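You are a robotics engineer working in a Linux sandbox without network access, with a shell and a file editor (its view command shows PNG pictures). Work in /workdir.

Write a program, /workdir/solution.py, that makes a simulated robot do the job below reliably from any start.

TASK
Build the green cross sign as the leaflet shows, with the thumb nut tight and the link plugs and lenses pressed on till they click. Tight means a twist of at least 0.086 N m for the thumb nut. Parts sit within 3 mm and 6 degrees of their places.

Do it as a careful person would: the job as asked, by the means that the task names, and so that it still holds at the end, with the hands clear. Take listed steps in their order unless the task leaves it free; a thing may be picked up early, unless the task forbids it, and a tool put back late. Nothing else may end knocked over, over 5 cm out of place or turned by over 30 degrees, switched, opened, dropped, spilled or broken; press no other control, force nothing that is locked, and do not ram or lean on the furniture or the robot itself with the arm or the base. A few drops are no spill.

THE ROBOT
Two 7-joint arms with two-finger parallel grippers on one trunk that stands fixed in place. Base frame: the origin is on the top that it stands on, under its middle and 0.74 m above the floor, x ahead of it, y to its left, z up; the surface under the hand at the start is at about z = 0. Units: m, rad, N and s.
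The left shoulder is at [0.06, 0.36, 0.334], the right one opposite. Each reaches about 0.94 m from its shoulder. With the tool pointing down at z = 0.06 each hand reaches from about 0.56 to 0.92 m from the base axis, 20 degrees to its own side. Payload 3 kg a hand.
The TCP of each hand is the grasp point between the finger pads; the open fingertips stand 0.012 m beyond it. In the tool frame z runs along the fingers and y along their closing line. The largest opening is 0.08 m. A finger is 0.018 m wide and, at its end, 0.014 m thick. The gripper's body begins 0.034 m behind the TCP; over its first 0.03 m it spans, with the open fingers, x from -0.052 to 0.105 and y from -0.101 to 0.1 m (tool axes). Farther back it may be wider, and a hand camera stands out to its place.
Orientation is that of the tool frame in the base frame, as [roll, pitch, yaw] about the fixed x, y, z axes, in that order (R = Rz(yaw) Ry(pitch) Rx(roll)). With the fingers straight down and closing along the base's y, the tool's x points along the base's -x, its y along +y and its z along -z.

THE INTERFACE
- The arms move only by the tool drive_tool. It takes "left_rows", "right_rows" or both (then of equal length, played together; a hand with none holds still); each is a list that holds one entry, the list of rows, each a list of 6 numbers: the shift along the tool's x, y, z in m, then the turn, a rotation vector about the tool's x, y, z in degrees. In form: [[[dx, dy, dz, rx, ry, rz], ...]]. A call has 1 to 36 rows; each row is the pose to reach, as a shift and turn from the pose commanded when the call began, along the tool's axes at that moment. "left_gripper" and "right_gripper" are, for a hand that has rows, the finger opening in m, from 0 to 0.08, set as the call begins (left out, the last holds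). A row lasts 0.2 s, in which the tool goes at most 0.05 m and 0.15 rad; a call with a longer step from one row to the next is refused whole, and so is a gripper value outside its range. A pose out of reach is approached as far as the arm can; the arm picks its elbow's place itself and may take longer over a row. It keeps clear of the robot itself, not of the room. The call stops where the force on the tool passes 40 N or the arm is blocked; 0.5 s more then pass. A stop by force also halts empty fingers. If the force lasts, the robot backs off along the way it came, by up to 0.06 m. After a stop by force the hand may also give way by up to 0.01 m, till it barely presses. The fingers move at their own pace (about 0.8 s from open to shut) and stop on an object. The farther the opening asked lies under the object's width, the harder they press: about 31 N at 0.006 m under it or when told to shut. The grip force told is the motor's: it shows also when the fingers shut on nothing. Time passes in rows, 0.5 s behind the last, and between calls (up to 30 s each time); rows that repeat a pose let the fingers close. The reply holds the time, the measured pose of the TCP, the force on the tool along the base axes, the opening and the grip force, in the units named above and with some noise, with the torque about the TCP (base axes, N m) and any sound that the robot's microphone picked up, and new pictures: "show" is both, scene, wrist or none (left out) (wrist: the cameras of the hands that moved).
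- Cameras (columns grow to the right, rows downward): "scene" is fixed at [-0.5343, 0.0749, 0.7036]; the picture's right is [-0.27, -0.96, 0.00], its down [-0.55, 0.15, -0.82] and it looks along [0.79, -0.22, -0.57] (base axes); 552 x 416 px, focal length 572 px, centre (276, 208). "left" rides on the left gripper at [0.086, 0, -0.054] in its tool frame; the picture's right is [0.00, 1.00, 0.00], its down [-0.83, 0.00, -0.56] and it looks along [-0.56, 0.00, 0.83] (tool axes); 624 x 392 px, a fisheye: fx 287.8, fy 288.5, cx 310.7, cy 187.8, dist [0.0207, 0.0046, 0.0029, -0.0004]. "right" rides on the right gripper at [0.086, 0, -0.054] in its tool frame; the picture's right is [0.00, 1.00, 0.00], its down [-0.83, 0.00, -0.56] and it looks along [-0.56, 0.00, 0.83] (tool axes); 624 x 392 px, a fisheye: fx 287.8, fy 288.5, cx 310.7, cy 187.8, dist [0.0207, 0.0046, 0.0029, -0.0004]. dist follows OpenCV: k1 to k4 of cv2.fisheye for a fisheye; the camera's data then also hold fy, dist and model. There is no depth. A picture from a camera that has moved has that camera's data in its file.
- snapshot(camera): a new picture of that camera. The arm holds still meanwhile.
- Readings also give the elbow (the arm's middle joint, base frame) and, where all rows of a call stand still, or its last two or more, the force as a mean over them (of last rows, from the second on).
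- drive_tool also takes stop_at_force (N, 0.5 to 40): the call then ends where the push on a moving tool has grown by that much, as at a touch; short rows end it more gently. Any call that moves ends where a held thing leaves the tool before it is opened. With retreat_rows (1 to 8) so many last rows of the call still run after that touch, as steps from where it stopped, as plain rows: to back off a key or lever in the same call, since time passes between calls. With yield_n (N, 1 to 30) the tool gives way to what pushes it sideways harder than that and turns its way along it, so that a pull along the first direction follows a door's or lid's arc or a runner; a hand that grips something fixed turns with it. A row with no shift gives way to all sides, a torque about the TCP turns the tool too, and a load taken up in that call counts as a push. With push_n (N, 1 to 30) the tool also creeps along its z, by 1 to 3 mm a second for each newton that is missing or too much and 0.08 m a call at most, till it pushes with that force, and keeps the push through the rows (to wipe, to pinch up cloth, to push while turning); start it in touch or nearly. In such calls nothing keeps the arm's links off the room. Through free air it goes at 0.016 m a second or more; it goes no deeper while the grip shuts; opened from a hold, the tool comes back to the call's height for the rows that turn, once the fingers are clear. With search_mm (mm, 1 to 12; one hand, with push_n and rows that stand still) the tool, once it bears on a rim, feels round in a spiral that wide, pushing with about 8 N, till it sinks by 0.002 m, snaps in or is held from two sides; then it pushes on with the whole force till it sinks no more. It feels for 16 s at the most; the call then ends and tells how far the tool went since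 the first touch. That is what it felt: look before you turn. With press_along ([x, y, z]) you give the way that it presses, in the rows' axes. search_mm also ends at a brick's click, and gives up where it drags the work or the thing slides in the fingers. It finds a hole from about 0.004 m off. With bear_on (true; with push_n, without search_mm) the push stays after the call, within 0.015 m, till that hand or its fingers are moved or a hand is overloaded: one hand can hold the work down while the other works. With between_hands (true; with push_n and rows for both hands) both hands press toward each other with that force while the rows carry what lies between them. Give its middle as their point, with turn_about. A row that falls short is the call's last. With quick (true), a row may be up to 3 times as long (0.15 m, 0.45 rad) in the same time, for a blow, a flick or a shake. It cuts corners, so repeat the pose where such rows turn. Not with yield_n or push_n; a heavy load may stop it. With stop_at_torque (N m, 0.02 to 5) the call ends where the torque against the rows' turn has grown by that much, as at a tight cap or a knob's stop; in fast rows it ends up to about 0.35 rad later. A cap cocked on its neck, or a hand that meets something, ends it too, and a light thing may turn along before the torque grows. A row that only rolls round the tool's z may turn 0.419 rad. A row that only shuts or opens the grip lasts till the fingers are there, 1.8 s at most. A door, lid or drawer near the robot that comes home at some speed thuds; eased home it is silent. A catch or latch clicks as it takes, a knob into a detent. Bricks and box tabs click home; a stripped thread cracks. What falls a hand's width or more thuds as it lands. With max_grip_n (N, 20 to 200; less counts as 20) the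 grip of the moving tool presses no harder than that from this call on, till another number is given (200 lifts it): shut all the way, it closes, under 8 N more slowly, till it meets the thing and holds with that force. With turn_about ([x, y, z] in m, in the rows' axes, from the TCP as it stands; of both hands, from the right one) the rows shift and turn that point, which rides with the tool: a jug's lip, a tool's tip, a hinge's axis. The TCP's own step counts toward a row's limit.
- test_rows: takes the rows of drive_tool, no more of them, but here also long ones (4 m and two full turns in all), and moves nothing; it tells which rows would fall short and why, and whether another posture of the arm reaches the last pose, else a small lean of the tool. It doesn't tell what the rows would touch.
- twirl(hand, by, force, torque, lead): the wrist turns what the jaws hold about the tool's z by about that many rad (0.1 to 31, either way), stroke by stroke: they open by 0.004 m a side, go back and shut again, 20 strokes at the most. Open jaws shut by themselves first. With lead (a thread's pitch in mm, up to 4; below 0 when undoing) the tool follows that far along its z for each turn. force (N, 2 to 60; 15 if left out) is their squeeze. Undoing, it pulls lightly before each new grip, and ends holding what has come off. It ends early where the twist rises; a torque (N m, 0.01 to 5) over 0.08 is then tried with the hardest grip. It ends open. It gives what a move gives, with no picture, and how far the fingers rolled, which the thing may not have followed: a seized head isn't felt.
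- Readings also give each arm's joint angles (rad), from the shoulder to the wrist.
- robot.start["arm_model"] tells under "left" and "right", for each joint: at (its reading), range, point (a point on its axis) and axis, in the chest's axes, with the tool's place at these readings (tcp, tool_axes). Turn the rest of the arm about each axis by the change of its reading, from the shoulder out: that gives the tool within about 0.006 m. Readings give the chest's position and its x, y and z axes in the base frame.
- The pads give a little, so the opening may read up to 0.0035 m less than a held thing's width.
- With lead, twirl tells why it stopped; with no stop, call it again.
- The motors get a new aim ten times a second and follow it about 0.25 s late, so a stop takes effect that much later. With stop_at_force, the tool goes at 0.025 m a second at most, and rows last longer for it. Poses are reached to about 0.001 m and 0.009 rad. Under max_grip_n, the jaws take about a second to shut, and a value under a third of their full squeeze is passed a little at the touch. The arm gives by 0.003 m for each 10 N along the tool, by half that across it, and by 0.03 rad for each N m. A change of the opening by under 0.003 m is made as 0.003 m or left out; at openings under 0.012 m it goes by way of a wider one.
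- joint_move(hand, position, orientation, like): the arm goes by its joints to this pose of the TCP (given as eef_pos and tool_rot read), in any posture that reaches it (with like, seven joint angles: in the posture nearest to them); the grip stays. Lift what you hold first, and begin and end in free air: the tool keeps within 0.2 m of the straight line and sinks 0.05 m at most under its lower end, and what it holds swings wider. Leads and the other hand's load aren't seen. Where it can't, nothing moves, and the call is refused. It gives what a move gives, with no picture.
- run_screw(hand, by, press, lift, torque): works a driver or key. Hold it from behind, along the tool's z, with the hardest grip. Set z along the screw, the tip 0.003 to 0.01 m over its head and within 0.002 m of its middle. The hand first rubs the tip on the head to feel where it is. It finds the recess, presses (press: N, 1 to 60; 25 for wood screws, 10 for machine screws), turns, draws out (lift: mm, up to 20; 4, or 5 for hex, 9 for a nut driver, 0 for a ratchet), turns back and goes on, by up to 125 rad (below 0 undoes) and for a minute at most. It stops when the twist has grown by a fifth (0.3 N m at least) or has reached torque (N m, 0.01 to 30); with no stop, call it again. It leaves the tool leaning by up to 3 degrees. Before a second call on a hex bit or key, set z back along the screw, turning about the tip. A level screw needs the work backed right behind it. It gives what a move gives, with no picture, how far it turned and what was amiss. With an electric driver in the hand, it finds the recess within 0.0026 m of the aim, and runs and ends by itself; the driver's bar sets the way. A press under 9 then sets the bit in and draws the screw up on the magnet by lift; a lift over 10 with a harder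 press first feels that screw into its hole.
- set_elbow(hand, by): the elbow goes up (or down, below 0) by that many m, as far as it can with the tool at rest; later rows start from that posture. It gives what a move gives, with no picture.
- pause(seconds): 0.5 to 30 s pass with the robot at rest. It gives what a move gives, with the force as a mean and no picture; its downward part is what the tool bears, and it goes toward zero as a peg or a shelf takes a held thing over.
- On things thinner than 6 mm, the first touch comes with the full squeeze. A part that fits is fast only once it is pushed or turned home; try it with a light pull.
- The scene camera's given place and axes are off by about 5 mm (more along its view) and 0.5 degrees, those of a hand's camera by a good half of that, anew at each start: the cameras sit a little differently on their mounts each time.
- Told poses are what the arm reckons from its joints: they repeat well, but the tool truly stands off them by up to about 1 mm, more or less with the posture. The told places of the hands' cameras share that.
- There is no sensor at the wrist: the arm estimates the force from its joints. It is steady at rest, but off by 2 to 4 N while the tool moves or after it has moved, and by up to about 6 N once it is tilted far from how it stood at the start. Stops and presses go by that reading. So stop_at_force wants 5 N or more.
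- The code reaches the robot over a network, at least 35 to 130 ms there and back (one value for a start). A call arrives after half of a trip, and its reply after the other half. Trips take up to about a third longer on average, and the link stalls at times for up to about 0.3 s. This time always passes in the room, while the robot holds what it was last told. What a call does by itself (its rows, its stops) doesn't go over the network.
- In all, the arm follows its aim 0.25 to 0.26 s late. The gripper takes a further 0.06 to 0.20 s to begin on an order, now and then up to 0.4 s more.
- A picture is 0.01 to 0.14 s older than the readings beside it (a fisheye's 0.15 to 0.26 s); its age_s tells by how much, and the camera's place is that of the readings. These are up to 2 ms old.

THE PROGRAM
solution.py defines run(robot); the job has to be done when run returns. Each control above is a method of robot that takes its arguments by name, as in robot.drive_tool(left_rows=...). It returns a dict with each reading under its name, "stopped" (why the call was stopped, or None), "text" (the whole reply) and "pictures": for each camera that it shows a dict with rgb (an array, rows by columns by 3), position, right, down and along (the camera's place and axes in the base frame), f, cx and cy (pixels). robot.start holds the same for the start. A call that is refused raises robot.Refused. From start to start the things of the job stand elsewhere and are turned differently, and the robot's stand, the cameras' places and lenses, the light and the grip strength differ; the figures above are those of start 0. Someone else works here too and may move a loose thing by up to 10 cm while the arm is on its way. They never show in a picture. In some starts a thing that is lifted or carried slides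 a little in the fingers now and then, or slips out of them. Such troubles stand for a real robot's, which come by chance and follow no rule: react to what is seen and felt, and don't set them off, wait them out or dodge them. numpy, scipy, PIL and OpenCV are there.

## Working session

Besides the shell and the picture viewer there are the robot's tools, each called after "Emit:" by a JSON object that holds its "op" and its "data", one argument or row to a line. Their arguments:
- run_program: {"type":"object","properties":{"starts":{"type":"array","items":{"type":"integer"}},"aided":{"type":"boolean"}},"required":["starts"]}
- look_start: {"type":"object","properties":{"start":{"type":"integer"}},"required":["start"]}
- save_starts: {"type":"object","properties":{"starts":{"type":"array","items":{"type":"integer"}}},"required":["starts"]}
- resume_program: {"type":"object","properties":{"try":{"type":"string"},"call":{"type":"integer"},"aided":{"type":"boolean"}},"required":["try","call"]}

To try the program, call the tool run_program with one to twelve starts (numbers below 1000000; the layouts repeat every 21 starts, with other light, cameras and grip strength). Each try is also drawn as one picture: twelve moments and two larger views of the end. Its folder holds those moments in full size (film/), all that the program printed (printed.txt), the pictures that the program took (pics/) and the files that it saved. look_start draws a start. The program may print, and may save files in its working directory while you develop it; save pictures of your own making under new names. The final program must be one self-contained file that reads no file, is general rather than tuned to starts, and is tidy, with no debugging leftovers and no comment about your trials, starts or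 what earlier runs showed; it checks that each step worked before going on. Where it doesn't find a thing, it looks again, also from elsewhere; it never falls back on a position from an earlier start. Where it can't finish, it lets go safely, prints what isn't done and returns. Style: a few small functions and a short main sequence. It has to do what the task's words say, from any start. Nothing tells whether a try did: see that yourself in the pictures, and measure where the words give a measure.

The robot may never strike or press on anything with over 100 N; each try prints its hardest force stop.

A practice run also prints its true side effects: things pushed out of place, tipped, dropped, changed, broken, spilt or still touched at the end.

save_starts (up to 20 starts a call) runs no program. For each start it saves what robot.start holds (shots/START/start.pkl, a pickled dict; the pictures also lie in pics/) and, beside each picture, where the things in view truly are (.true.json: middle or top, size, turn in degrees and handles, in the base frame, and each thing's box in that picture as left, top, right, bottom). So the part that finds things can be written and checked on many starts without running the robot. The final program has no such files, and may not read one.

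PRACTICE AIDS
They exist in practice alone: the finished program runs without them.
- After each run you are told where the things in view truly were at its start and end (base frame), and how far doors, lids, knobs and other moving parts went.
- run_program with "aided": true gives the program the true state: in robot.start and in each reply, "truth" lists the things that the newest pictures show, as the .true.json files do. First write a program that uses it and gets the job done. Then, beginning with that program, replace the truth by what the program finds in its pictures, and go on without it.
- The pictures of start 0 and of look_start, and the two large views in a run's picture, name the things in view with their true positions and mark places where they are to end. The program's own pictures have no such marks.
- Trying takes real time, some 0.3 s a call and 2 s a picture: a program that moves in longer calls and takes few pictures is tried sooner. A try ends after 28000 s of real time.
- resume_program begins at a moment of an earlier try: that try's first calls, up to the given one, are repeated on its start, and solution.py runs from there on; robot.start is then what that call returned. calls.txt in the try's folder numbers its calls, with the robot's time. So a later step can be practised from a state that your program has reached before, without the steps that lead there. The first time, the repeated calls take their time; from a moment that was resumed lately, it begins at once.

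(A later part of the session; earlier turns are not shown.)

```bash
cd /workdir && cat src/d_vision.py src/e_bench.py
```

```text
# ---------------------------------------------------------------- seeing

def ramp(values, low, high):
    return np.clip((values - low) / (high - low), 0, 1)


def tints(rgb):
    """For each colour that matters, how well each pixel has it."""
    r, g, b = np.moveaxis(np.log(rgb + 4), 2, 0)
    yellow = 2 * g - r - b
    for _ in range(2):
        yellow -= np.median(yellow[(abs(yellow) < 0.12) & (g > 3)])
    table = float(np.median(np.append((r - b)[(abs(yellow) < 0.06) & (abs(r - b - 0.56) < 0.22) & (g < 4.8)], 0.5)))
    found = {"green": ramp(np.minimum(g - r, g - b), 0.1, 0.35), "yellow": g - b,
             "red": np.maximum(ramp(r - g, 0.45, 0.9), ramp(np.minimum(-yellow, r - g), 0.06, 0.22) * ramp(g, 3.6, 4.2)),
             "grey": ramp(abs(r - b), table - 0.1, table - 0.33),
             "wood": ramp(yellow + ramp(g, 5.1, 6.5), 0.05, 0.13) * (r > g - 0.1)}
    return {**found, "any": np.clip(sum(found.values()), 0, 1), "dark": -g, "light": ramp(g - cv2.GaussianBlur(g, (0, 0), 6), -0.2, 0.4),
            "white": found["grey"] * ramp(g, 4.2, 4.9), "black": found["grey"] * ramp(g, 4.7, 4.2),
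            "brass": ramp(g - b, 0.3, 0.75) * (r > g - 0.1), "gap": 1 - found["green"] * ramp(g, 2.4, 3.4)}


class View:
    """A picture of a hand camera. The balls are those of the robot, which hides what lies behind them."""

    def __init__(self, arm, picture, balls):
        self.arm, self.told = arm, shift(*picture["position"])
        axes = np.transpose([picture["right"], picture["down"], picture["along"]])
        self.told[:3, :3] = Rotation.from_matrix(axes).as_matrix()
        self.focal, self.centre = np.array([picture["f"], picture["fy"]]), np.array([picture["cx"], picture["cy"]])
        self.distortion = [*picture["dist"][::-1], 1]
        self.rgb = cv2.GaussianBlur(picture["rgb"].astype(np.float32), (0, 0), 0.8)
        self.tints = tints(self.rgb)
        self.free = np.zeros(self.rgb.shape[:2], np.float32)
        self.free[3:-3, 3:-3] = 9
        self.free *= norm(np.indices(self.free.shape).T[..., ::-1] - self.centre).T < 1.07 * self.focal[0]
        distances = norm(balls[:, :3] - self.eye)
        for i in np.argsort(-distances):
            middle = self.project(balls[i:i + 1, :3])[0]
            if norm(middle - self.centre) < 1.3 * self.focal[0] and distances[i] > 1.5 * balls[i, 3]:
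                radius = self.focal[0] * np.arcsin(balls[i, 3] / distances[i]) + 4
                cv2.circle(self.free, middle.round().astype(int).tolist(), int(radius), distances[i] - balls[i, 3], -1)

    @property
    def pose(self):
        return self.told @ self.arm.mount

    @property
    def eye(self):
        return self.pose[:3, 3]

    def remoteness(self, pose):
        """The distance to a place on the table; it counts the more, the flatter the place is seen."""
        return norm(pose[:3, 3] - self.eye) ** 2 / self.eye[2]

    def pixels(self, rays):
        aside = np.hypot(rays[..., 0], rays[..., 1]) + 1e-12
        angle = np.arctan2(aside, rays[..., 2])
        return self.centre + self.focal * rays[..., :2] * (angle * np.polyval(self.distortion, angle ** 2) / aside)[..., None]

    def project(self, points):
        return self.pixels(apply(inv(self.pose), points))

    def sees(self, points, boxes=()):
        """Which points lie in the picture with neither the robot nor one of the boxes in front of them."""
        seen = sample(self.free, self.project(points), cv2.INTER_NEAREST) > norm(points - self.eye)
        for pose, size in boxes:
            eye, half = apply(inv(pose), self.eye), np.asarray(size) / 2 - 0.3 * MM
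            rays = apply(inv(pose), points) - eye + 1e-12
            middle, reach = -eye / rays, half / abs(rays)
            seen &= np.maximum((middle - reach).max(-1), 0) > np.minimum((middle + reach).min(-1), 1)
        return seen


def sample(image, pixels, how=cv2.INTER_LINEAR):
    places = pixels.reshape(len(pixels), -1, 2).astype(np.float32)
    return cv2.remap(image, places, None, how).reshape(pixels.shape[:-1] + image.shape[2:])


def outline(view, corners):
    """Points along the outline of a convex shape as the view has it, and the outward way there in the picture."""
    rays = corners - view.eye
    facing = Rotation.align_vectors([[0, 0, 1]], [rays.mean(0)])[0].apply(rays)
    rim = corners[cv2.convexHull((1000 * facing[:, :2] / facing[:, 2:]).astype(np.float32), returnPoints=False)[:, 0]]
    rim = np.vstack([rim, rim[:1]])
    run = np.r_[0, np.cumsum(norm(np.diff(view.project(rim), axis=0)))]
    marks = (np.arange(count := int(run[-1] / 4) + 1) + 0.5) * run[-1] / count
    behind, points, ahead = [np.stack([np.interp(marks + lead, run, axis) for axis in rim.T], 1) for lead in (-1, 0, 1)]
    return points, unit(view.project(ahead) - view.project(behind))[:, ::-1] * [1, -1]


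def edge_offsets(view, tint, pixels, outward, reach):
    """How many pixels outward the tint ends at each of the pixels; NaN where it has no edge within reach."""
    steps = np.arange(-reach - 2.5, reach + 2.6, 0.5)
    across = pixels[:, None] + outward[:, None] * steps[:, None]
    colour, steps = sample(view.rgb, across), steps[4:-4]
    shade = sample(view.tints[tint], across) if tint else 0.6 * np.log(colour + 20)
    drop, slope = shade[:, :-8] - shade[:, 8:], norm(colour[:, 3:-5] - colour[:, 5:-3])
    drop = drop if tint else norm(drop)
    before, here, after = slope[:, :-2], slope[:, 1:-1], slope[:, 2:]
    offsets = steps[1:-1] + 0.25 * (before - after) / np.minimum(before - 2 * here + after, -1e-6)
    merit = drop[:, 1:-1] * (drop[:, 1:-1] > 0.18) * (here > before) * (here >= after) / (1 + (steps[1:-1] / reach) ** 2)
    return np.where(merit.max(1) > 0, offsets[np.arange(len(pixels)), merit.argmax(1)], np.nan)


def edges(view, kind, pose, reach, boxes=()):
    """The outline points of a thing that are in sight, the outward ways, the offsets of the edges, the share in sight."""
    found, share = [], None
    for tint, corners in kind.shapes:
        points, outward = outline(view, apply(pose, corners))
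        seen = view.sees(points, [*boxes, (pose, kind.size)] if found else boxes)
        if kind in (SQUARE_LENS, LONG_LENS) and pose[2, 2] < 0.5:
            seen |= view.sees(points, boxes) & ~view.sees(points, [(pose @ shift(z=-0.022), kind.size - [0.004, 0.004, 0.041])])
        seen &= min(cv2.minAreaRect(view.project(points).astype(np.float32))[1]) > 2
        share = share if found else seen.mean()
        found.append(np.c_[points, outward, edge_offsets(view, tint, view.project(points), outward, reach)][seen])
    found = np.vstack(found)
    return found[:, :3], found[:, 3:5], found[:, 5], share


def shortfall(view, to_camera, points, outward, offsets):
    """By how many pixels the outline points miss their edges when they are brought to the camera in this way."""
    gone = view.pixels(apply(to_camera, points)) - view.project(points)
    return ((gone * outward).sum(1) - offsets)[np.isfinite(offsets)]


def best_change(misses, so_far, spread, scale):
    """The change of the unknowns that makes the misses (pixels) small; stray misses count little."""
    now = misses(np.zeros(len(spread)))
    slopes = np.stack([(misses(1e-6 * nudge) - now) / 1e-6 for nudge in np.eye(len(spread))], 1)
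    change = np.zeros(len(spread))
    for width in np.geomspace(3 * scale, scale, 8):
        weighted = slopes.T / (1 + ((now + slopes @ change) / width) ** 2) ** 2
        change = -np.linalg.solve(weighted @ slopes + np.diag(spread ** -2.0), weighted @ now + so_far / spread ** 2)
    return change


def fit(views, kind, pose, spread, boxes=(), axes=np.eye(3), reaches=(8, 4, 2)):
    """Moves the pose till the thing's outlines lie on edges. The spread (mm, degrees) is its freedom along the axes."""
    spread, so_far, frame = np.array(spread) * [MM, MM, MM, DEG, DEG, DEG], np.zeros(6), pose.copy()
    frame[:3, :3] = axes
    for reach in reaches:
        found = [(view, *edges(view, kind, pose, reach, boxes)[:3]) for view in views]

        def misses(change):
            motion = frame @ to_pose(change) @ inv(frame)
            return np.concatenate([shortfall(view, inv(view.pose) @ motion, *rest) for view, *rest in found])

        change = best_change(misses, so_far, spread, 0.3 * reach)
        pose, so_far = frame @ to_pose(change) @ inv(frame) @ pose, so_far + change
    return pose


def calibrate(arms, views, base):
    """Finds how the cameras sit on the hands, and with that the pose of the base, from views of it."""
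    spread = np.array([10, 10, 0.01, 0.01, 0.01, 50] + [3, 3, 3, 6, 6, 6] * 2) * MM
    so_far = np.concatenate([np.zeros(6)] + [step_between(np.eye(4), arm.mount) for arm in arms])
    for reach in (20, 12, 6, 3, 2):
        found = [(view, *edges(view, BOARD, base, reach)[:3]) for view in views]

        def misses(change):
            motion, slips = base @ to_pose(change[:6]) @ inv(base), dict(zip(arms, change[6:].reshape(2, 6)))
            return np.concatenate([shortfall(view, to_pose(-slips[view.arm]) @ inv(view.pose) @ motion, *rest)
                                   for view, *rest in found])

        change = best_change(misses, so_far, spread, 0.5 * reach)
        base, so_far = base @ to_pose(change[:6]), so_far + change
        for arm, slip in zip(arms, change[6:].reshape(2, 6)):
            arm.mount = arm.mount @ to_pose(slip)
    return base


def agreement(view, kind, pose, boxes=()):
    """The share of a thing's outlines that the picture bears out, the votes for it, and the share that is in sight."""
    *_, offsets, share = edges(view, kind, pose, 2, boxes)
    hits = (abs(offsets) < 1.2).sum()
    return hits / (len(offsets) + 1), hits - 0.3 * len(offsets), share


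def ground_grid(centre, half, cell):
    steps = np.arange(-round(half / cell), round(half / cell) + 1) * cell
    return np.stack(np.meshgrid(centre[0] + steps, centre[1] + steps, [0.0], indexing="ij"), -1)[:, :, 0]


def ground_map(views, tint, grid, heights):
    """Seen from above: where a column can stand that has the tint at all these heights in all views."""
    ground = np.full(grid.shape[:2], np.nan)
    for view, height in itertools.product(views, heights):
        points = grid + [0, 0, height]
        pixels = view.project(points)
        seen = sample(view.free, pixels, cv2.INTER_NEAREST) > norm(points - view.eye)
        ground = np.fmin(ground, cv2.GaussianBlur(np.where(seen, sample(view.tints[tint], pixels), np.nan), (3, 3), 0))
    return np.nan_to_num(ground)


def matches(grid, ground, inside, around, degrees, least):
    """Poses with their scores where the map is full within the inside rectangles (x, y, length, width) and empty around."""
    cell, yaws = grid[1, 0, 0] - grid[0, 0, 0], degrees * DEG
    local, scores = ground_grid((0, 0), norm(np.array(around[2:])) / 2 + norm(np.array(around[:2])), cell), []
    for yaw in yaws:
        *inner, outer = [ramp((abs(apply(turn("z", -yaw), local)[..., :2] - rect[:2]) - np.array(rect[2:]) / 2).max(-1),
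                              cell / 2, -cell / 2) for rect in (*inside, around)]
        inner = np.max(inner, 0)
        scores.append(cv2.filter2D(ground, -1, inner / inner.sum() - (outer - inner) / (outer - inner).sum()))
    best, yaw = np.max(scores, 0), yaws[np.argmax(scores, 0)]
    poses = []
    while best.max() > least and len(poses) < 8:
        peak = np.unravel_index(best.argmax(), best.shape)
        poses.append((shift(*grid[peak]) @ turn("z", yaw[peak]), best[peak]))
        best[norm(grid - grid[peak]) < 0.6 * max(inside[0][2:])] = 0
    return poses


# ---------------------------------------------------------------- what stands where

STANDING, SLIDING = (10, 10, 0.01, 0.01, 0.01, 3), (8, 8, 0.01, 0.01, 0.01, 15)
TUMBLING, SEATING = (8, 8, 8, 10, 10, 15), (0.5, 0.5, 2, 0.5, 0.5, 1)


def ways_to_lie(kind):
    """The different turns in which a thing of this kind takes up the same room."""
    ways = []
    for way in CUBE_TURNS:
        known = any(np.allclose(way @ same, other) for same in quarter_turns(min(kind.symmetry, 4)) for other in ways)
        if np.allclose(abs(way[:3, :3]) @ kind.size, kind.size, atol=2.5 * MM) and not known:
            ways.append(way)
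    return ways


def resting(kind, way):
    """The pose of a thing that lies on the ground in this way."""
    return shift(z=abs(way[2, :3]) @ kind.size / 2) @ way


def flips_left(kind, pose):
    """How often a part that lies like this has to be tipped over before it can be taken for fitting."""
    return FLIPS_FROM_END_SIDE_BACK[kind][abs(pose[2, :3]).argmax()] * bool(pose[2, 2] < abs(pose[2, :2]).max())


def squared(pose, direction):
    """The pose turned about its middle till one of its faces looks in that direction."""
    face = max([*pose[:3, :3].T, *-pose[:3, :3].T], key=lambda normal: normal @ direction)
    return to_pose(np.r_[pose[:3, 3], Rotation.align_vectors([direction], [face])[0].as_rotvec()]) @ shift(*-pose[:3, 3]) @ pose


class Bench:
    """All that is known of the things on the table."""

    def __init__(self):
        self.base = self.leaflet = self.block = self.rack = None
        self.fixtures, self.parts = [(shift(0.8, 0, 0.14), (1, 2, 0.28))], []

    def boxes(self, but=None):
        return self.fixtures + [box for part in self.parts if part is not but for box in part.boxes]

    def floor(self, points):
        """The height of what a part lies on at these points."""
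        decks = [(self.base, BOARD.size)] + [(self.base @ quarter @ shift(z=11 * MM), (0.218, 0.047, 8 * MM))
                                             for quarter in quarter_turns()[:2]]
        decks += [(self.block, PLUG_BLOCK.size)] * (self.block is not None)
        return np.max([(abs(apply(inv(pose), points)[..., :2]) < np.array(size[:2]) / 2).all(-1) * (pose[2, 3] + size[2] / 2)
                       for pose, size in decks], 0)

    def settled(self, kind, pose):
        """The pose in which a part comes to rest that is let go like this."""
        way = squared(shift(*-pose[:3, 3]) @ pose, (0, 0, 1))
        return shift(*pose[:2, 3], self.floor(pose[None, :3, 3])[0]) @ resting(kind, way)

    def find_fixtures(self, views):
        """Finds the things that are no parts of the kit, and tells whether the base and the leaflet are among them."""
        grid = ground_grid((0.42, -0.22), 0.54, 3 * MM)

        def best(kind, known, lift, *template):
            poses = [fit(views, kind, foot @ lift, STANDING) for foot, _ in matches(grid, *template)]
            return max(poses, key=lambda pose: sum(agreement(view, kind, pose)[1] for view in views), default=known)

        if self.base is None:
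            self.base = best(BOARD, None, shift(z=6 * MM), ground_map(views, "grey", grid, [0.016]),
                             [(0, 0, 0.232, 0.062), (0, 0, 0.062, 0.232)], (0, 0, 0.27, 0.27), np.arange(0, 90, 3), 0.45)
        anything = ground_map(views, "any", grid, [0.01])
        self.leaflet = best(LEAFLET, self.leaflet, ON_ITS_STAND, anything,
                            [(0, 0.04, 0.42, 0.08)], (0, 0.0325, 0.46, 0.095), np.arange(-150, -9, 3), 0.45)
        self.block = best(PLUG_BLOCK, None, shift(z=6 * MM), anything,
                          [(0, 0, 0.052, 0.144)], (0, 0, 0.072, 0.164), np.arange(0, 180, 5), 0.4)
        rims = np.mean([ground_map([view], "light", grid, RACK.size[2:]) for view in views if view.eye[2] > 0.3], 0)
        self.rack = best(RACK, self.rack, shift(z=RACK.size[2] / 2), rims,
                         [(0, y, 0.226, 0.009) for y in (-0.022, 0.022)], (0, 0, 0.25, 0.08), np.arange(-180, 0, 1.5), 0.06)
        if found := self.base is not None and self.leaflet is not None:
            self.list_fixtures()
        return found

    def list_fixtures(self):
        prop = self.leaflet @ inv(ON_ITS_STAND) @ shift(0, 0.17, 0.13), (0.42, 0.05, 0.26)
        stud = self.base @ shift(z=0.022), (0.006, 0.006, 0.032)
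        self.fixtures = [(self.base, BOARD.size), (self.leaflet, LEAFLET.size), prop, stud]
        for quarter in quarter_turns():
            self.fixtures += [(self.base @ quarter @ shift(0.065, 0, 0.004), (0.13, 0.062, 0.012)),
                              (self.base @ quarter @ shift(0.055, 0, 0.009), (0.11, 0.047, 0.012)),
                              (self.base @ quarter @ shift(0.0785, 0, 0.015), (0.043, 0.005, 0.018))]
        self.fixtures += [(self.block, PLUG_BLOCK.size)] * (self.block is not None)
        if self.rack is not None:
            self.fixtures += [(self.rack @ shift(0, 0.025), RACK.size + [0, 0.05, 0.004]),
                              (self.rack @ shift(0, 0, -0.025), (0.172, 0.096, 0.032)),
                              (self.rack @ shift(0, 0.1, -0.025), (0.34, 0.2, 0.032))]

    def gaps(self, balls, but=None):
        """How far each ball is from the table and from all that stands on it."""
        flat = balls.reshape(-1, 4)
        low, high = (flat[:, :3] - flat[:, 3:]).min(0), (flat[:, :3] + flat[:, 3:]).max(0)
        near = [(pose, size) for pose, size in self.boxes(but)
                if norm(pose[:3, 3].clip(low, high) - pose[:3, 3]) < 0.8 * max(size) + 0.03]
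        gaps = [flat[:, 2] - flat[:, 3]] + [gap_to_box(flat, box) for box in near]
        return np.min(gaps, 0).reshape(balls.shape[:-1])

    def loose(self, kind):
        return [part for part in self.parts if part.kind is kind and not part.fitted]

    def wanted(self, kind):
        return KIT[kind] - sum(part.kind is kind and part.fitted for part in self.parts)

    def free_seats(self, newcomer):
        radius, height = np.array(SEATS[kind := newcomer.kind]) * MM
        seats = [self.base @ quarter @ shift(radius, 0, height) for quarter in quarter_turns()[:KIT[kind]]]
        taken = [part.place for part in self.parts if part.fitted and part.kind is kind]
        taken += [point for part in self.loose(kind) if part is not newcomer for point in apply(part.pose, part.kind.body)]
        return [seat for seat in seats if all(gap_to_box(np.insert(np.reshape(taken, (-1, 3)), 3, 0, 1), (seat, kind.size)) > 0)]

    def lying(self, view, kind, foot):
        """The part of this kind that agrees best with the picture at that foot. Only plugs are taken to lie on their sides."""
        boxes = self.fixtures + [part.boxes[0] for part in self.parts if part.fitted]
        ways = [way for way in ways_to_lie(kind) if (way[2, 2] < 1 or foot[2, 3] > 0.01 if kind is PLUG else way[2, 2] == 1)]
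        poses = [fit([view], kind, foot @ resting(kind, way), SLIDING, boxes, reaches=(5, 2)) for way in ways]
        verdicts = [agreement(view, kind, pose, boxes) for pose in poses]
        votes = [votes + 2 * way[2, 2] + sum(old.lead for old in self.loose(kind) if old.lies_at(pose))
                 for (_, votes, _), way, pose in zip(verdicts, ways, poses)]
        match, _, share = verdicts[chosen := np.argmax(votes)]
        return Part(kind, poses[chosen], match * min(1, share / 0.7), view.remoteness(foot)).with_lead(np.ptp(sorted(votes)[-2:]))

    def spot(self, view, kind):
        """The parts of this kind that the view shows lying flat."""
        height, extent, tint, found = view.eye[2], kind.size, kind.tint, []
        grid = ground_grid(view.eye + 0.8 * height * view.pose[:3, 2], 0.06 + height, max(1.8 * MM, min(extent[:2]) / 14))
        grid[..., 2] = self.floor(grid)
        top = ground_map([view], kind.mark, grid, [extent[2]])
        ground = np.minimum(top, ground_map([view], tint, grid, [0.2 * extent[2]]) + 0.4 * (kind is MODULE))
        ground = ndimage.grey_closing(ground, 1 if tint == "green" else 5)
        yaws = np.arange(0, 90 if extent[0] == extent[1] else 180, 6)
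        for foot, score in matches(grid, ground, [(0, 0, *extent[:2])], (0, 0, *extent[:2] + 0.012), yaws, 0.25):
            if view.sees(foot[None, :3, 3] + [0, 0, extent[2]], self.fixtures)[0]:
                found.append(self.lying(view, kind, foot))
                found[-1].match = np.sqrt(found[-1].match * score)
        return found

    def notice(self, view):
        """Brings the list of loose parts up to date with a picture."""
        found = [part for kind in KIT if self.wanted(kind) for part in self.spot(view, kind)
                 if part.match > (0.6 if self.floor(part.place[None]) else 0.44)]
        for old in [part for part in self.parts if not part.fitted]:
            again = next((new for new in found if new.kind is old.kind and norm(new.place - old.place) < 8 * MM), None)
            again = not old.tumbled and again
            if again and again.lies_at(old.pose) and again.seen_from * old.match > 1.2 * old.seen_from * again.match:
                again.match, old.lead = 0, again.lead
            elif again or not self.wanted(old.kind):
                old.match = 0
            elif view.remoteness(old.pose) < min(1.2 * old.seen_from, AFAR):
                pose = fit([view], old.kind, old.pose, SLIDING, self.boxes(old), reaches=(10, 5, 2))
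                match, _, share = agreement(view, old.kind, pose, self.boxes(old))
                if share > 0.7:
                    old.pose, old.match = pose, min(old.match, match) * (match > 0.35)
        self.admit(found)

    def admit(self, newcomers):
        """Lists more parts. Of two in one place the more credible stays, and no doubtful one beyond the kit's count."""
        candidates, self.parts = sorted(self.parts + newcomers, key=lambda part: -part.credit), []
        for part in candidates:
            core = np.array([[*part.place, 0.3 * min(part.kind.size)]])
            least = 0.6 * (sum(other.kind is part.kind for other in self.parts) >= KIT[part.kind])
            if part.credit > 1 or part.match > least and all(gap_to_box(core, other.boxes[0]) > 0 for other in self.parts):
                self.parts.append(part)

    def unexplained(self, view, kind):
        """The picture as 1 where it has this kind's tint, -1 where not, and 0 where a known thing accounts for the tint."""
        alike = [part.boxes[0] for part in self.parts if part.kind.tint == kind.tint or kind.tint not in ("green", "red")]
        room = np.ones_like(view.free)
        for pose, size in alike + [box for box in self.fixtures if box[1][2] > 0.03]:
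            pixels = view.project(apply(pose, LATTICE[::7] * (np.array(size) + 3 * MM)))
            if len(pixels := pixels[norm(pixels - view.centre) < 1.3 * view.focal[0]]):
                cv2.fillConvexPoly(room, cv2.convexHull(pixels.astype(np.int32)), 0)
        return np.minimum(2 * view.tints[kind.mark] - 1, room)

    def traces(self, views, kind, centre, half):
        """The places within that square where the views show the tint of this kind and no known thing, the plainest first."""
        thickness, cell = min(kind.size), max(3 * MM, min(kind.size) / 8)
        grid = ground_grid(centre, half, cell)
        grid[..., 2] = self.floor(grid) + thickness / 2
        grid = grid[:, :, None] + np.outer(np.arange(0, 0.05, 2 * cell), [0, 0, 1])
        total, count = 0, 1
        for view in views:
            seen = view.sees(grid)
            total, count = total + seen * sample(self.unexplained(view, kind), view.project(grid)), count + seen
        filled = np.maximum(total / count, 0)
        core, around = [ndimage.gaussian_filter(filled, (width / cell, width / cell, 0.5)) for width in (kind.size[1] / 3, kind.size[0] / 2)]
        scores = (core - around) * (1 - 4 * grid[..., 2])
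        points, scores, places = grid[scores > 0.03], scores[scores > 0.03], []
        scores *= self.gaps(np.insert(points, 3, 0, 1)) > 0 if len(points) else 0
        while scores.any() and len(places) < 3:
            places.append(points[scores.argmax()])
            scores[norm((points - places[-1])[:, :2]) < 0.02 + kind.size[0] / 2] = 0
        return places

    def identify(self, views, kind, place):
        """The part of this kind that lies about there, whichever way up."""
        boxes = [box for box in self.boxes() if gap_to_box(np.array([[*place, 0.1]]), box) < 0]

        def judged(shape, pose, spread, reaches=(5, 3, 2)):
            pose = fit(views, shape, pose, spread, boxes, reaches=reaches)
            match, votes, share = np.transpose([agreement(view, shape, pose, boxes) for view in views])
            gap = self.gaps(np.insert(apply(pose, kind.body[::7]), 3, 0, 1)).min() * (spread is not SEATING)
            merit = votes.sum() * (1 if spread is TUMBLING else 1.15) / (1 + min(1, (gap / 0.008) ** 2))
            return merit, match @ share / (share.sum() + 0.1) * ramp(gap, -0.012, -0.006), spread, pose

        def best(verdicts, count):
            return sorted(verdicts, key=lambda verdict: -verdict[0])[:count]

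        plain, foot = replace(kind, shapes=kind.shapes[:3 if kind is MODULE else 1]), shift(*place[:2], self.floor(place[None])[0])
        starts = [foot @ yaw @ resting(kind, way) @ shift(along) for way in (np.eye(4), turn("x", np.pi / 2), turn("y", np.pi / 2))
                  for yaw in quarter_turns(16)[:8] for along in {0, 0.4 * np.ptp(kind.size[:2]), -0.4 * np.ptp(kind.size[:2])}]
        flat = best([judged(plain, start, SLIDING, (20, 12, 6, 3)) for start in starts], 6)
        seated = [(SEATING, seat) for seat in self.free_seats(Part(kind, foot)) if norm(seat[:3, 3] - place) < 0.08]
        starts = [shift(z=lift) @ pose for *_, pose in flat + seated for lift in (0.002, 0.012, 0.03)]
        starts += [to_pose(np.r_[place, vector]) for vector in Rotation.random(30, 0).as_rotvec()]
        leaning = best([judged(plain, start, TUMBLING, (24, 16, 10, 6, 3)) for start in starts], 4)
        leaning = best([judged(plain, pose @ shift(along * kind.size[0]), TUMBLING, (14, 10, 6, 3))
                        for *_, pose in leaning for along in (0, -0.12, 0.12)], 2)
        fine = best([judged(kind, pose @ way, spread) for *_, spread, pose in flat[:2] + leaning + seated
                     for way in ways_to_lie(kind)], None)
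        votes, match, _, pose = fine[0]
        if kind is NUT:
            pose = max((pose @ end @ same for end in (DOWN, np.eye(4)) for same in quarter_turns(72)), key=lambda twin: twin[2, 0] + twin[2, 2])
        part = Part(kind, pose, match * (votes > 0), tumbled=True)
        return part.with_lead(votes - max([0] + [others for others, *_, pose in fine if not part.lies_at(pose)]))
```

```bash
cd /workdir && cat src/f_cell.py src/g_plan.py
```

```text
# ---------------------------------------------------------------- moving without touching anything

PARKING = {"left": shift(0.45, 0.37, 0.58) @ DOWN, "right": shift(0.36, -0.63, 0.55) @ turn("z", -0.7) @ DOWN}
EFFORTS = (120, 0.005), (300, 0.05), (900, 0.5)
FENCE_BEHIND, FENCE_LEFT = -0.125, 0.535


class Cell:
    """Both arms, and all that is known of the things round them."""

    def __init__(self, robot):
        self.robot = robot
        self.arms = self.left, self.right = Arm(robot, "left"), Arm(robot, "right")
        self.bench = Bench()
        self.trunk = np.vstack([MAST + [0, 0, 0, 3 * MM], *[arm.shapes[0] for arm in self.arms]])
        self.failures, self.dice = [], np.random.default_rng(0)
        self.rests = {arm: arm.solve(PARKING[arm.side], arm.seeds(PARKING[arm.side])[22:23])[0][0] for arm in self.arms}

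    def other(self, arm):
        return self.right if arm is self.left else self.left

    def gap_to_drums(self, balls):
        """The robot keeps its hands and arms out of a drum round each of its feet."""
        radii = np.min([norm(balls[..., :2] - arm.points[0, :2]) for arm in self.arms], 0)
        return outside_by(np.stack([radii - 0.1055, abs(balls[..., 2] - 0.112) - 0.08], -1)) - balls[..., 3]

    def unknown_height(self):
        """How high things may stand that are not known: parts that were moved, or lost ones that stand on end."""
        known = [part.kind for part in self.bench.parts + [arm.part for arm in self.arms if arm.part]]
        return 0.05 if all(known.count(kind) >= count for kind, count in KIT.items()) else 0.125

    def hiding_balls(self, arm):
        """The parts of the robot that may be in the way of this arm's camera."""
        own, other = [one.balls(one.posture, hand_balls(one.width)) for one in (arm, self.other(arm))]
        return np.vstack([MAST, moved(arm.pose, hand_balls(arm.width)), *[link[0] for link in own[:4] + other]])

    def slack(self, arm, postures, hand=None, other_posture=None, hand_margin=None):
        """For each posture and each sort of obstacle, how much more room the arm has than it needs."""
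        links, other = arm.balls(postures, hand), self.other(arm)
        others = other.balls(other.posture) if other_posture is None else other.balls(other_posture, PALM)
        shoulder, limb, wrist, lower, moving = [np.concatenate(links[a:b], 1) for a, b in ((1, 3), (3, 7), (5, 7), (5, 8), (3, 8))]
        standing = np.vstack([self.trunk, *[link[0] for link in others]])
        folded = norm(lower[:, :, None, :3] - shoulder[:, None, :, :3]) - lower[:, :, None, 3] - shoulder[:, None, :, 3]
        gaps = [gap_to_balls(links[7], standing) - 2 * MM, gap_to_balls(limb, standing) - 9 * MM,
                self.gap_to_drums(links[7]), self.gap_to_drums(limb) - 5 * MM,
                gap_to_balls(wrist, np.concatenate(others[1:3], 1)[0]) - 26 * MM, folded.min(2) - 5 * MM,
                self.bench.gaps(limb) - 15 * MM, 0.4 * (2.8 + 0.1 * (postures[:, 4:5] + 1.7) ** 2 - postures[:, 3:4]),
                moving[..., 0] - moving[..., 3] - FENCE_BEHIND, FENCE_LEFT - moving[..., 1] - moving[..., 3]]
        if hand_margin is not None:
            gaps += [self.bench.gaps(links[7]) - hand_margin, 0.3 * (moving[..., 2] - moving[..., 3] - self.unknown_height())]
        return np.transpose([gap.min(1) for gap in gaps])

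    def posture_for(self, arm, poses, hand=None, other_posture=None, hand_margin=None):
        """The best posture at the first of the poses from which the arm can follow all of them, and its cost."""
        postures, chain, costs = arm.seeds(poses[-1]), [], 0
        if not 0.19 < norm((poses[-1] @ shift(z=-0.207))[:3, 3] - arm.points[0]) < 0.8:
            return None, np.inf
        for pose in poses[::-1]:
            postures, reached = arm.solve(pose, postures)
            to_limit = np.minimum(postures - arm.limits[:, 0], arm.limits[:, 1] - postures).min(1)
            agility = np.linalg.svd(arm.jacobian(postures)[1], compute_uv=False)[:, -1]
            strain = np.clip([(0.25 - to_limit) / 0.1, (0.09 - agility) / 0.02], 0, None).sum(0)
            keep = reached & (agility > 0.03) & (to_limit > (0.115 if pose is poses[0] else 0.06))
            strain += 0.5 * abs(postures[:, 2]) + 0.2 * abs(postures[:, 4])
            costs = np.maximum(costs, strain + 0.3 * bool(arm.part) * norm((postures - arm.posture)[:, 2:5]))[keep]
            chain, postures = [link[keep] for link in chain + [postures]], postures[keep]
            if not keep.any():
                return None, np.inf
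        best, distinct = (None, np.inf), np.unique((postures / 0.4).round(), axis=0, return_index=True)[1]
        for i in sorted(distinct, key=costs.__getitem__)[:8]:
            if costs[i] < best[1] - 0.3:
                slack = self.slack(arm, np.array([link[i] for link in chain]), hand, other_posture, hand_margin).min()
                if slack > 0 and (cost := costs[i] + max(0, 1.5 - slack / 0.01)) < best[1]:
                    best = postures[i], cost
        return best

    def waypoints(self, arm, ends, count):
        """Postures above, round and between the two ends, and on the way to the arm's rest."""
        dice, end_poses = self.dice, arm.jacobian(ends)[0]
        shares = dice.dirichlet([0.4, 0.4], count)
        shares[::6] = shares[::6].round()
        poses = arm.jacobian(shares @ ends + dice.normal(0, 0.3, (count, 7)) * dice.random((count, 1)) ** 3)[0]
        offsets = dice.uniform((-1, -1, 0), (1, 1, 1.4), (count, 3)) ** [1, 1, 2] * dice.uniform(0.01, 0.2, (count, 1))
        poses[:, :3, 3] = shares @ end_poses[:, :3, 3] + offsets
        postures = arm.solve(poses, shares @ ends + dice.normal(0, 0.25, (count, 7)))[0]
        blends = dice.dirichlet([1, 1, 0.4], count // 2)[:, :, None]
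        blends = blends[:, 0] * postures[::2] + blends[:, 1] * postures[1::2] + blends[:, 2] * self.rests[arm]
        return np.vstack([postures, blends]).clip(*(arm.limits + [0.12, -0.12]).T)

    def route(self, arm, goal, count, caution):
        """The postures by way of which the arm gets to the goal through free air, or none.

        Next to an end that has less room than it should, the way may be as tight as that end. Caution
        favours short legs between roomy postures.
        """
        ends = np.array([arm.posture, goal])
        at_ends = self.slack(arm, ends, hand_margin=0.025) - 3 * MM

        def room(postures):
            needed = (at_ends + 0.015 * cdist(postures, ends)[..., None]).min(1).clip(None, 3 * MM)
            return (self.slack(arm, postures, hand_margin=0.025) - needed).min(1)

        nodes = np.vstack([ends, self.waypoints(arm, ends, count)])
        rooms = np.concatenate([room(batch) for batch in np.array_split(nodes, 8)])
        nodes, rooms = nodes[rooms > 0], rooms[rooms > 0].clip(0, 0.05)
        heights = arm.jacobian(nodes)[0][:, 2:3, 3] * bool(arm.part)
        spans, checked = cdist(nodes, nodes), set()
        lengths = spans + 0.5 + 15 * heights + caution * spans ** 2 / (0.01 + rooms + rooms[:, None])
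        while len(checked) < count:
            before, path = dijkstra(lengths, indices=0, return_predecessors=True)[1], [1]
            if before[1] < 0:
                break
            while path[0]:
                path.insert(0, before[path[0]])
            unchecked = [leg for leg in zip(path, path[1:]) if leg not in checked]
            if not unchecked:
                return list(nodes[path])
            for a, b in unchecked:
                checked.add((a, b))
                between = np.linspace(nodes[a], nodes[b], int(norm(nodes[a] - nodes[b]) / 0.05) + 3)
                if room(between[1::5]).min() < 0 or room(between).min() < 0:
                    lengths[a, b] = lengths[b, a] = 0
        return []

    def travel(self, arm, pose, posture=None):
        """Takes the hand to the pose through free air."""
        if posture is None:
            posture = self.posture_for(arm, [pose], hand_margin=0.02)[0]
        for _ in range(5 * (posture is not None)):
            if not (stops := next(filter(None, (self.route(arm, posture, *effort) for effort in EFFORTS)), None)):
                break
            if all(map(arm.swing, stops, stops[1:])) or near(arm.pose, pose, 6 * MM, 3 * DEG):
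                return
        raise Setback(f"the {arm.side} arm finds no free way to {pose[:3, 3].round(2)}")

    def failures_at(self, arm, tool):
        return sum(other is arm and near(tool, failed, 0.012, 12 * DEG) for other, failed in self.failures)

    def parked(self, arm):
        return near(arm.aim, PARKING[arm.side], 0.02, 0.02)

    def park(self, arm):
        if not self.parked(arm):
            self.travel(arm, PARKING[arm.side], self.rests[arm])


# ---------------------------------------------------------------- choosing how a part gets to its seat

@dataclass
class Reach:
    """The way of an arm to a tool pose: by its joints to the first pose of the path, then along the path."""
    arm: Arm
    path: list
    posture: np.ndarray
    opening: float
    cost: float
    part: Part = None
    lenience: float = 0.0


def cheapest(options, good_enough=1.0):
    """The cheapest of the options that exist. The search is the sooner content, the more of them it has seen."""
    best = None
    for count, option in enumerate(filter(None, options)):
        best = option if best is None or option.cost < best.cost else best
        if best.cost < good_enough + 0.5 * count:
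            break
    return best


def followed_by(way, next_step, extra=0.0):
    """The way with the cost of the next step added, or None unless both exist."""
    onward = way and next_step()
    return onward and replace(way, cost=way.cost + onward.cost / 2 + extra)


def pinched(kind, grip):
    """The grip once the fingers have pushed the part to their middle, and its width between them."""
    body = apply(grip, kind.body)
    between = body[(abs(body[:, 0]) < 0.0095) & (body[:, 2] < 0.013), 1]
    low, high = (between.min(), between.max()) if len(between) else (0, 0)
    return shift(y=-(low + high) / 2) @ grip, high - low


def manners(tilts, rolls=(0,), skews=(0,), ends=(0,), sweeps=(0,)):
    """Manners to grasp with their costs, the plainest first.

    The hand leans about its closing line (tilt) or across it (roll) or is skewed, all in degrees; it goes a share of
    the way to an end of the part; or it stands aside, so that one finger sweeps the part in.
    """
    return sorted((abs(tilt) / 20 + abs(roll) / 6 + abs(skew) / 8 + 0.6 * bool(end) + 3 * abs(sweep) + risk,
                   tilt, roll, skew, end, sweep, spare)
                  for tilt, roll, skew, end, sweep in itertools.product(tilts, rolls, skews, ends, sweeps)
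                  for spare, risk in ((14 * MM, 0), (5 * MM, 1))[bool(sweep):])


TO_FIT = manners((0, -20))
TO_TIP = manners((42, 50, 57, -26, -40), ends=(0, 0.4, -0.4, 1, -1))
TO_FREE = manners((0, 20, -20, -26, 32, 42, 50, 55), (0, 14, -14, 25, -25), (0, 11, -11, 22, -22),
                  (0, 0.4, -0.4, 1, -1), (0, 0.5, -0.5, 1, -1))


def grasps(kind, pose, choice):
    """Ways to take a part from above in the manners of that choice: cost, tool pose and opening."""
    standing_nut = kind is NUT and abs(pose[2, 2]) > 0.8
    ways = [way for way in CUBE_TURNS if (pose @ way)[2, 2] > 0.57]
    ways = [ways[0] @ way for way in quarter_turns(24)] if standing_nut else ways
    for (cost, tilt, roll, skew, end, sweep, spare), way in itertools.product(choice, ways):
        length, width, height = kind.size if standing_nut else abs(way[:3, :3].T) @ kind.size
        in_notch = kind is SQUARE_LENS and way[2, 2] < 0 and abs(end) < 1
        if width > 0.072 or in_notch or roll and height < 0.02 or skew and standing_nut:
            continue
        hand, along = turn("yxz", np.array([tilt, roll, skew]) * DEG) @ DOWN, end * max(length / 2 - 0.01, 5 * MM)
        tips = apply(hand, solid((18, width / MM, 0), (0, 0, 12)))[:, 2].reshape(2, 2).min(0)
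        on_rim = kind is SQUARE_LENS or kind is LONG_LENS and way[2, 1]
        depth = (8 if tilt > 50 and height < 0.02 else 11 if roll or on_rim else 18) * MM
        z = max(1.5 * MM - height / 2 - tips.min(), height / 2 - depth - tips.max())
        if height / 2 - z - tips.max() > 4 * MM and abs(along) + width / 2 * abs(np.sin(skew * DEG)) < length / 2 + 4 * MM:
            grip, width = pinched(kind, inv(way @ shift(along - 4 * MM * hand[0, 2], -4 * MM * hand[1, 2], z) @ hand))
            opening = min(width + spare, 0.08)
            aside = sweep * (0.08 - opening) / 2
            yield cost, pose @ inv(grip) @ shift(y=aside), opening + 2 * abs(aside)


class Planner:
    """Plans for one part. A grip is the pose of the part in the frame of the tool that holds it."""

    def __init__(self, cell, part, lenience=0.0):
        self.cell, self.bench, self.part, self.kind = cell, cell.bench, part, part.kind
        self.lenience, self.known = lenience, {}

    def recall(self, work, *facts):
        key = (work.__name__, *[(np.round(f, 4) + 0).tobytes() if isinstance(f, np.ndarray) else f for f in facts])
            self.known[key] = work(*facts)

    def approach(self, tool, opening, place):
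        """The hand's path to a tool pose at which the part lies at that place and how tight it is, or None."""
        hand, own = hand_balls(opening), [] if self.kind is NUT else Part(self.kind, place).boxes
        leaning, headroom = tool[2, 2] > -0.9, self.cell.gap_to_drums(moved(tool, hand)).min()
        raised = shift(z=min(0.006, headroom) if leaning else 0.015 + abs(place[2, :3]) @ self.kind.size) @ tool
        path = [raised @ shift(z=-0.055 if leaning else -0.03), raised, tool]
        closing = np.vstack([hand_balls(width) for width in np.linspace(opening, pinched(self.kind, inv(tool) @ place)[1], 3)])
        needed = np.where(np.arange(len(hand)) < len(PALM), 3 * MM, 0.7 * MM) - self.lenience
        for poses in [tool], [path[0], *line(tool, raised, 0.01)]:
            swept = moved(np.array(poses), hand)
            if self.cell.gap_to_drums(swept).min() < 0 or ((to_trunk := gap_to_balls(swept, self.cell.trunk)) < needed).any():
                return None
            gaps = np.min([to_trunk, self.bench.gaps(swept, self.part), *[gap_to_box(swept, box) for box in own]], 0)
            if (gaps < needed).any():
                return None
        if self.bench.gaps(moved(tool, closing), self.part).min() > -self.lenience:
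            beside_fingers = self.bench.gaps(moved(shift(z=4 * MM) @ tool, hand[len(PALM):]), self.part).min()
            return path, max(0, 2 - gaps[:, :len(PALM)].min() / 0.008, min(0, beside_fingers / 0.002 - 2.5) ** 2)

    def reach(self, arm, tool, opening, place):
        """The way of this arm to such a tool pose, or None."""
        path, tight = self.recall(self.approach, tool, opening, place) or (None, 0)
        if path and (failures := self.cell.failures_at(arm, tool)) < 2:
            posture, cost = self.cell.posture_for(arm, path[::2], hand_balls(opening), self.cell.rests[self.cell.other(arm)])
            cost += tight + 4 * failures
            return None if posture is None else Reach(arm, path, posture, opening, cost, self.part, self.lenience)

    def fitting(self, arm, grip, lean=8 * DEG):
        """The way to a free seat with the part held like this, or None."""
        if -grip[2, 2] < np.cos(lean) or norm(inv(grip)[:2, 3]) > 0.012:
            return None
        places = [seat @ same for seat in self.bench.free_seats(self.part) for same in quarter_turns(min(self.kind.symmetry, 4))]
        opening = pinched(self.kind, grip)[1] + 6 * MM
        return cheapest(self.recall(self.reach, arm, place @ inv(grip), opening, place) for place in places)

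    def passes(self, giver, grip):
        """Ways of both arms to hand over a part that is not held from its top, so that the other hand can fit it."""
        taker = self.cell.other(giver)
        if grip[2, 2] < -0.5 or abs(grip[1, 0]) < 0.9:
            return
        giving = hand_balls(min(pinched(self.kind, grip)[1] + 8 * MM, 0.08))
        for tool in [tool for cost, tool, _ in grasps(self.kind, np.eye(4), TO_FIT) if cost == 0 and abs(tool[1, 1]) > 0.9]:
            opening, beside = self.kind.size[1] + 0.012, grip @ tool
            if gap_to_balls(moved(beside, hand_balls(opening)), giving).min() < 4 * MM - self.lenience \
                    or not (onward := self.recall(self.fitting, taker, inv(tool))):
                continue
            for pose in self.meetings(giver, beside):
                offer, path = [pose @ shift(z=-0.06), pose], [pose @ beside @ shift(z=-0.05), pose @ beside]
                posture, cost = self.cell.posture_for(giver, offer, giving, self.cell.rests[taker])
                failures = self.cell.failures_at(giver, pose)
                if posture is None or failures > 1 or self.bench.gaps(moved(np.array([pose, *path]), giving)).min() < 0.03:
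                    continue
                other, more = self.cell.posture_for(taker, path, hand_balls(opening), giver.solve(pose, posture[None])[0][0])
                if other is not None:
                    yield Pass(Reach(giver, offer, posture, 0, cost), Reach(taker, path, other, opening, more),
                               cost + more + onward.cost + 4 * failures)

    def meetings(self, giver, beside):
        """Poses of the giving hand at which both hands point down toward each other, each from its own side."""
        across, up = unit(np.array([0, 0, 1]) - beside[:3, 2]), -unit(np.array([0.001, 0, 1]) + beside[:3, 2])
        for pitch, place in itertools.product((0, 10, -10), ((0.355, -0.06, 0.11), (0.3, -0.05, 0.18))):
            frame, pose = turn("x", pitch * DEG), shift(*place)
            way = frame[:3, 1] * (1 if giver is self.cell.right else -1)
            pose[:3, :3] = Rotation.align_vectors([way, frame[:3, 2]], [across, up])[0].as_matrix()
            yield pose

    @cached_property
    def stages(self):
        """Roomy places on the corners of the board and round it, where the part can be put down, with their costs."""
        spots = [(0.088, 0.088, 6 * MM)] + [(0.215, side, -6 * MM) for side in (0, -0.08, 0.08)]
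        stages = [self.bench.base @ quarter @ shift(*spot) for spot in spots for quarter in quarter_turns()]
        balls = np.array([[*stage[:3, 3], norm(self.kind.size) / 2] for stage in stages])
        room = np.min([gap_to_box(balls, box) for box in self.bench.boxes(self.part)[1:]], 0)
        costs = np.maximum(0, 2.5 - room / 0.01) + (balls[:, 2] < 6 * MM)
        return [(stages[i], costs[i]) for i in np.argsort(costs)[:6] if room[i] > 3 * MM]

    def finishing(self, arm, grip):
        return self.recall(self.fitting, arm, grip) or cheapest(self.passes(arm, grip), 2)

    def lyings(self, grip, flips):
        """How the part can be set on the ground from this grip so that it needs that many more flips, with the costs.

        It may be let go leaning a little, and then rocks flat. If it sits deep between the fingers, it is let go higher.
        """
        faces = {tuple(way[2, :3]): way for way in CUBE_TURNS if flips_left(self.kind, way) == flips}
        for lean, way in itertools.product((0, 7, -7, 14, -14), faces.values()):
            turned = way @ inv(grip) @ turn("y", lean * DEG) @ grip
            lying = resting(self.kind, shift(*-turned[:3, 3]) @ turned)
            tool, needs_lean = lying @ inv(grip), -0.9 < (way @ inv(grip))[2, 2]
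            palm, tips = moved(tool, PALM), apply(tool, solid((18, 0, 0), (0, 0, 12)))
            if (palm[:, 2] - palm[:, 3]).min() > -8 * MM and (needs_lean or not lean) and tool[2, 2] <= (way @ inv(grip))[2, 2] + 1e-6:
                yield shift(z=np.clip(MM - tips[:, 2].min(), 0, 4 * self.lenience)) @ lying, abs(lean) / 7

    def laying(self, arm, grip, flips):
        """The way to put the part down so that it needs that many more flips and can be taken on, or None."""
        askew = np.sqrt(max(0, 1 - abs(grip[1, :3]).max() ** 2)) * (self.kind is not NUT)
        opening = min(pinched(self.kind, grip)[1] + 0.01 + 0.03 * askew, 0.08)

        def options():
            for (lying, cost), eighth, (stage, tight) in itertools.product(self.lyings(grip, flips), quarter_turns(8), self.stages):
                place = stage @ eighth @ lying
                yield followed_by(self.recall(self.reach, arm, place @ inv(grip), opening, place),
                                  lambda: self.recall(self.taking, self.bench.settled(self.kind, place)), cost + tight)

        return cheapest(options(), 4 + 3 * flips)

    def picking(self, place, choice, then, *aims):
        """The way to take the part from that place such that the next step is possible, or None."""
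        options = (followed_by(way, lambda: self.recall(then, arm, pinched(self.kind, inv(tool) @ place)[0], *aims), cost)
                   for cost, tool, opening in grasps(self.kind, place, choice) for arm in self.cell.arms
                   if (way := self.recall(self.reach, arm, tool, opening, place)))
        return cheapest(itertools.islice(options, 80), 2 if choice is TO_FIT else 5)

    def taking(self, place):
        """The way to take the part from that place to fit it, or else to tip it over, or None."""
        flips = flips_left(self.kind, place)
        return self.picking(place, TO_FIT, self.finishing) or flips and self.picking(place, TO_TIP, self.laying, flips - 1)

    def freeing(self, place):
        """The way to take the part from that place to where there is more room, or None."""
        return self.picking(place, TO_FREE, self.laying, flips_left(self.kind, place))

    def dragging(self, place):
        """Ways of the shut fingertips to the top of the part, each with a pull toward more room; the freest pulls first."""
        body = np.insert(apply(place, self.kind.body), 3, 0, 1)
        top = body[norm((body[:, :3] - place[:3, 3])[:, :2]) < 0.016, 2].max()
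        tools = [shift(*place[:2, 3], top + 0.015) @ eighth @ DOWN for eighth in quarter_turns(8)]
        pulls = [shift(*0.035 * heading[:3, 0]) for heading in quarter_turns(16)]
        room = [self.bench.gaps(moved(shift(z=2 * MM) @ line(np.eye(4), pull, 0.01), body[::7]), self.part) for pull in pulls]
        for i, tool in itertools.product(np.argsort(np.exp(-np.array(room) / MM).mean((1, 2))), tools):
            if self.approach(pulls[i] @ tool, 0, pulls[i] @ place):
                yield from ((way, pulls[i]) for arm in self.cell.arms if (way := self.reach(arm, tool, 0, place)))


@dataclass
class Pass:
    giver: Reach
    taker: Reach
    cost: float
```

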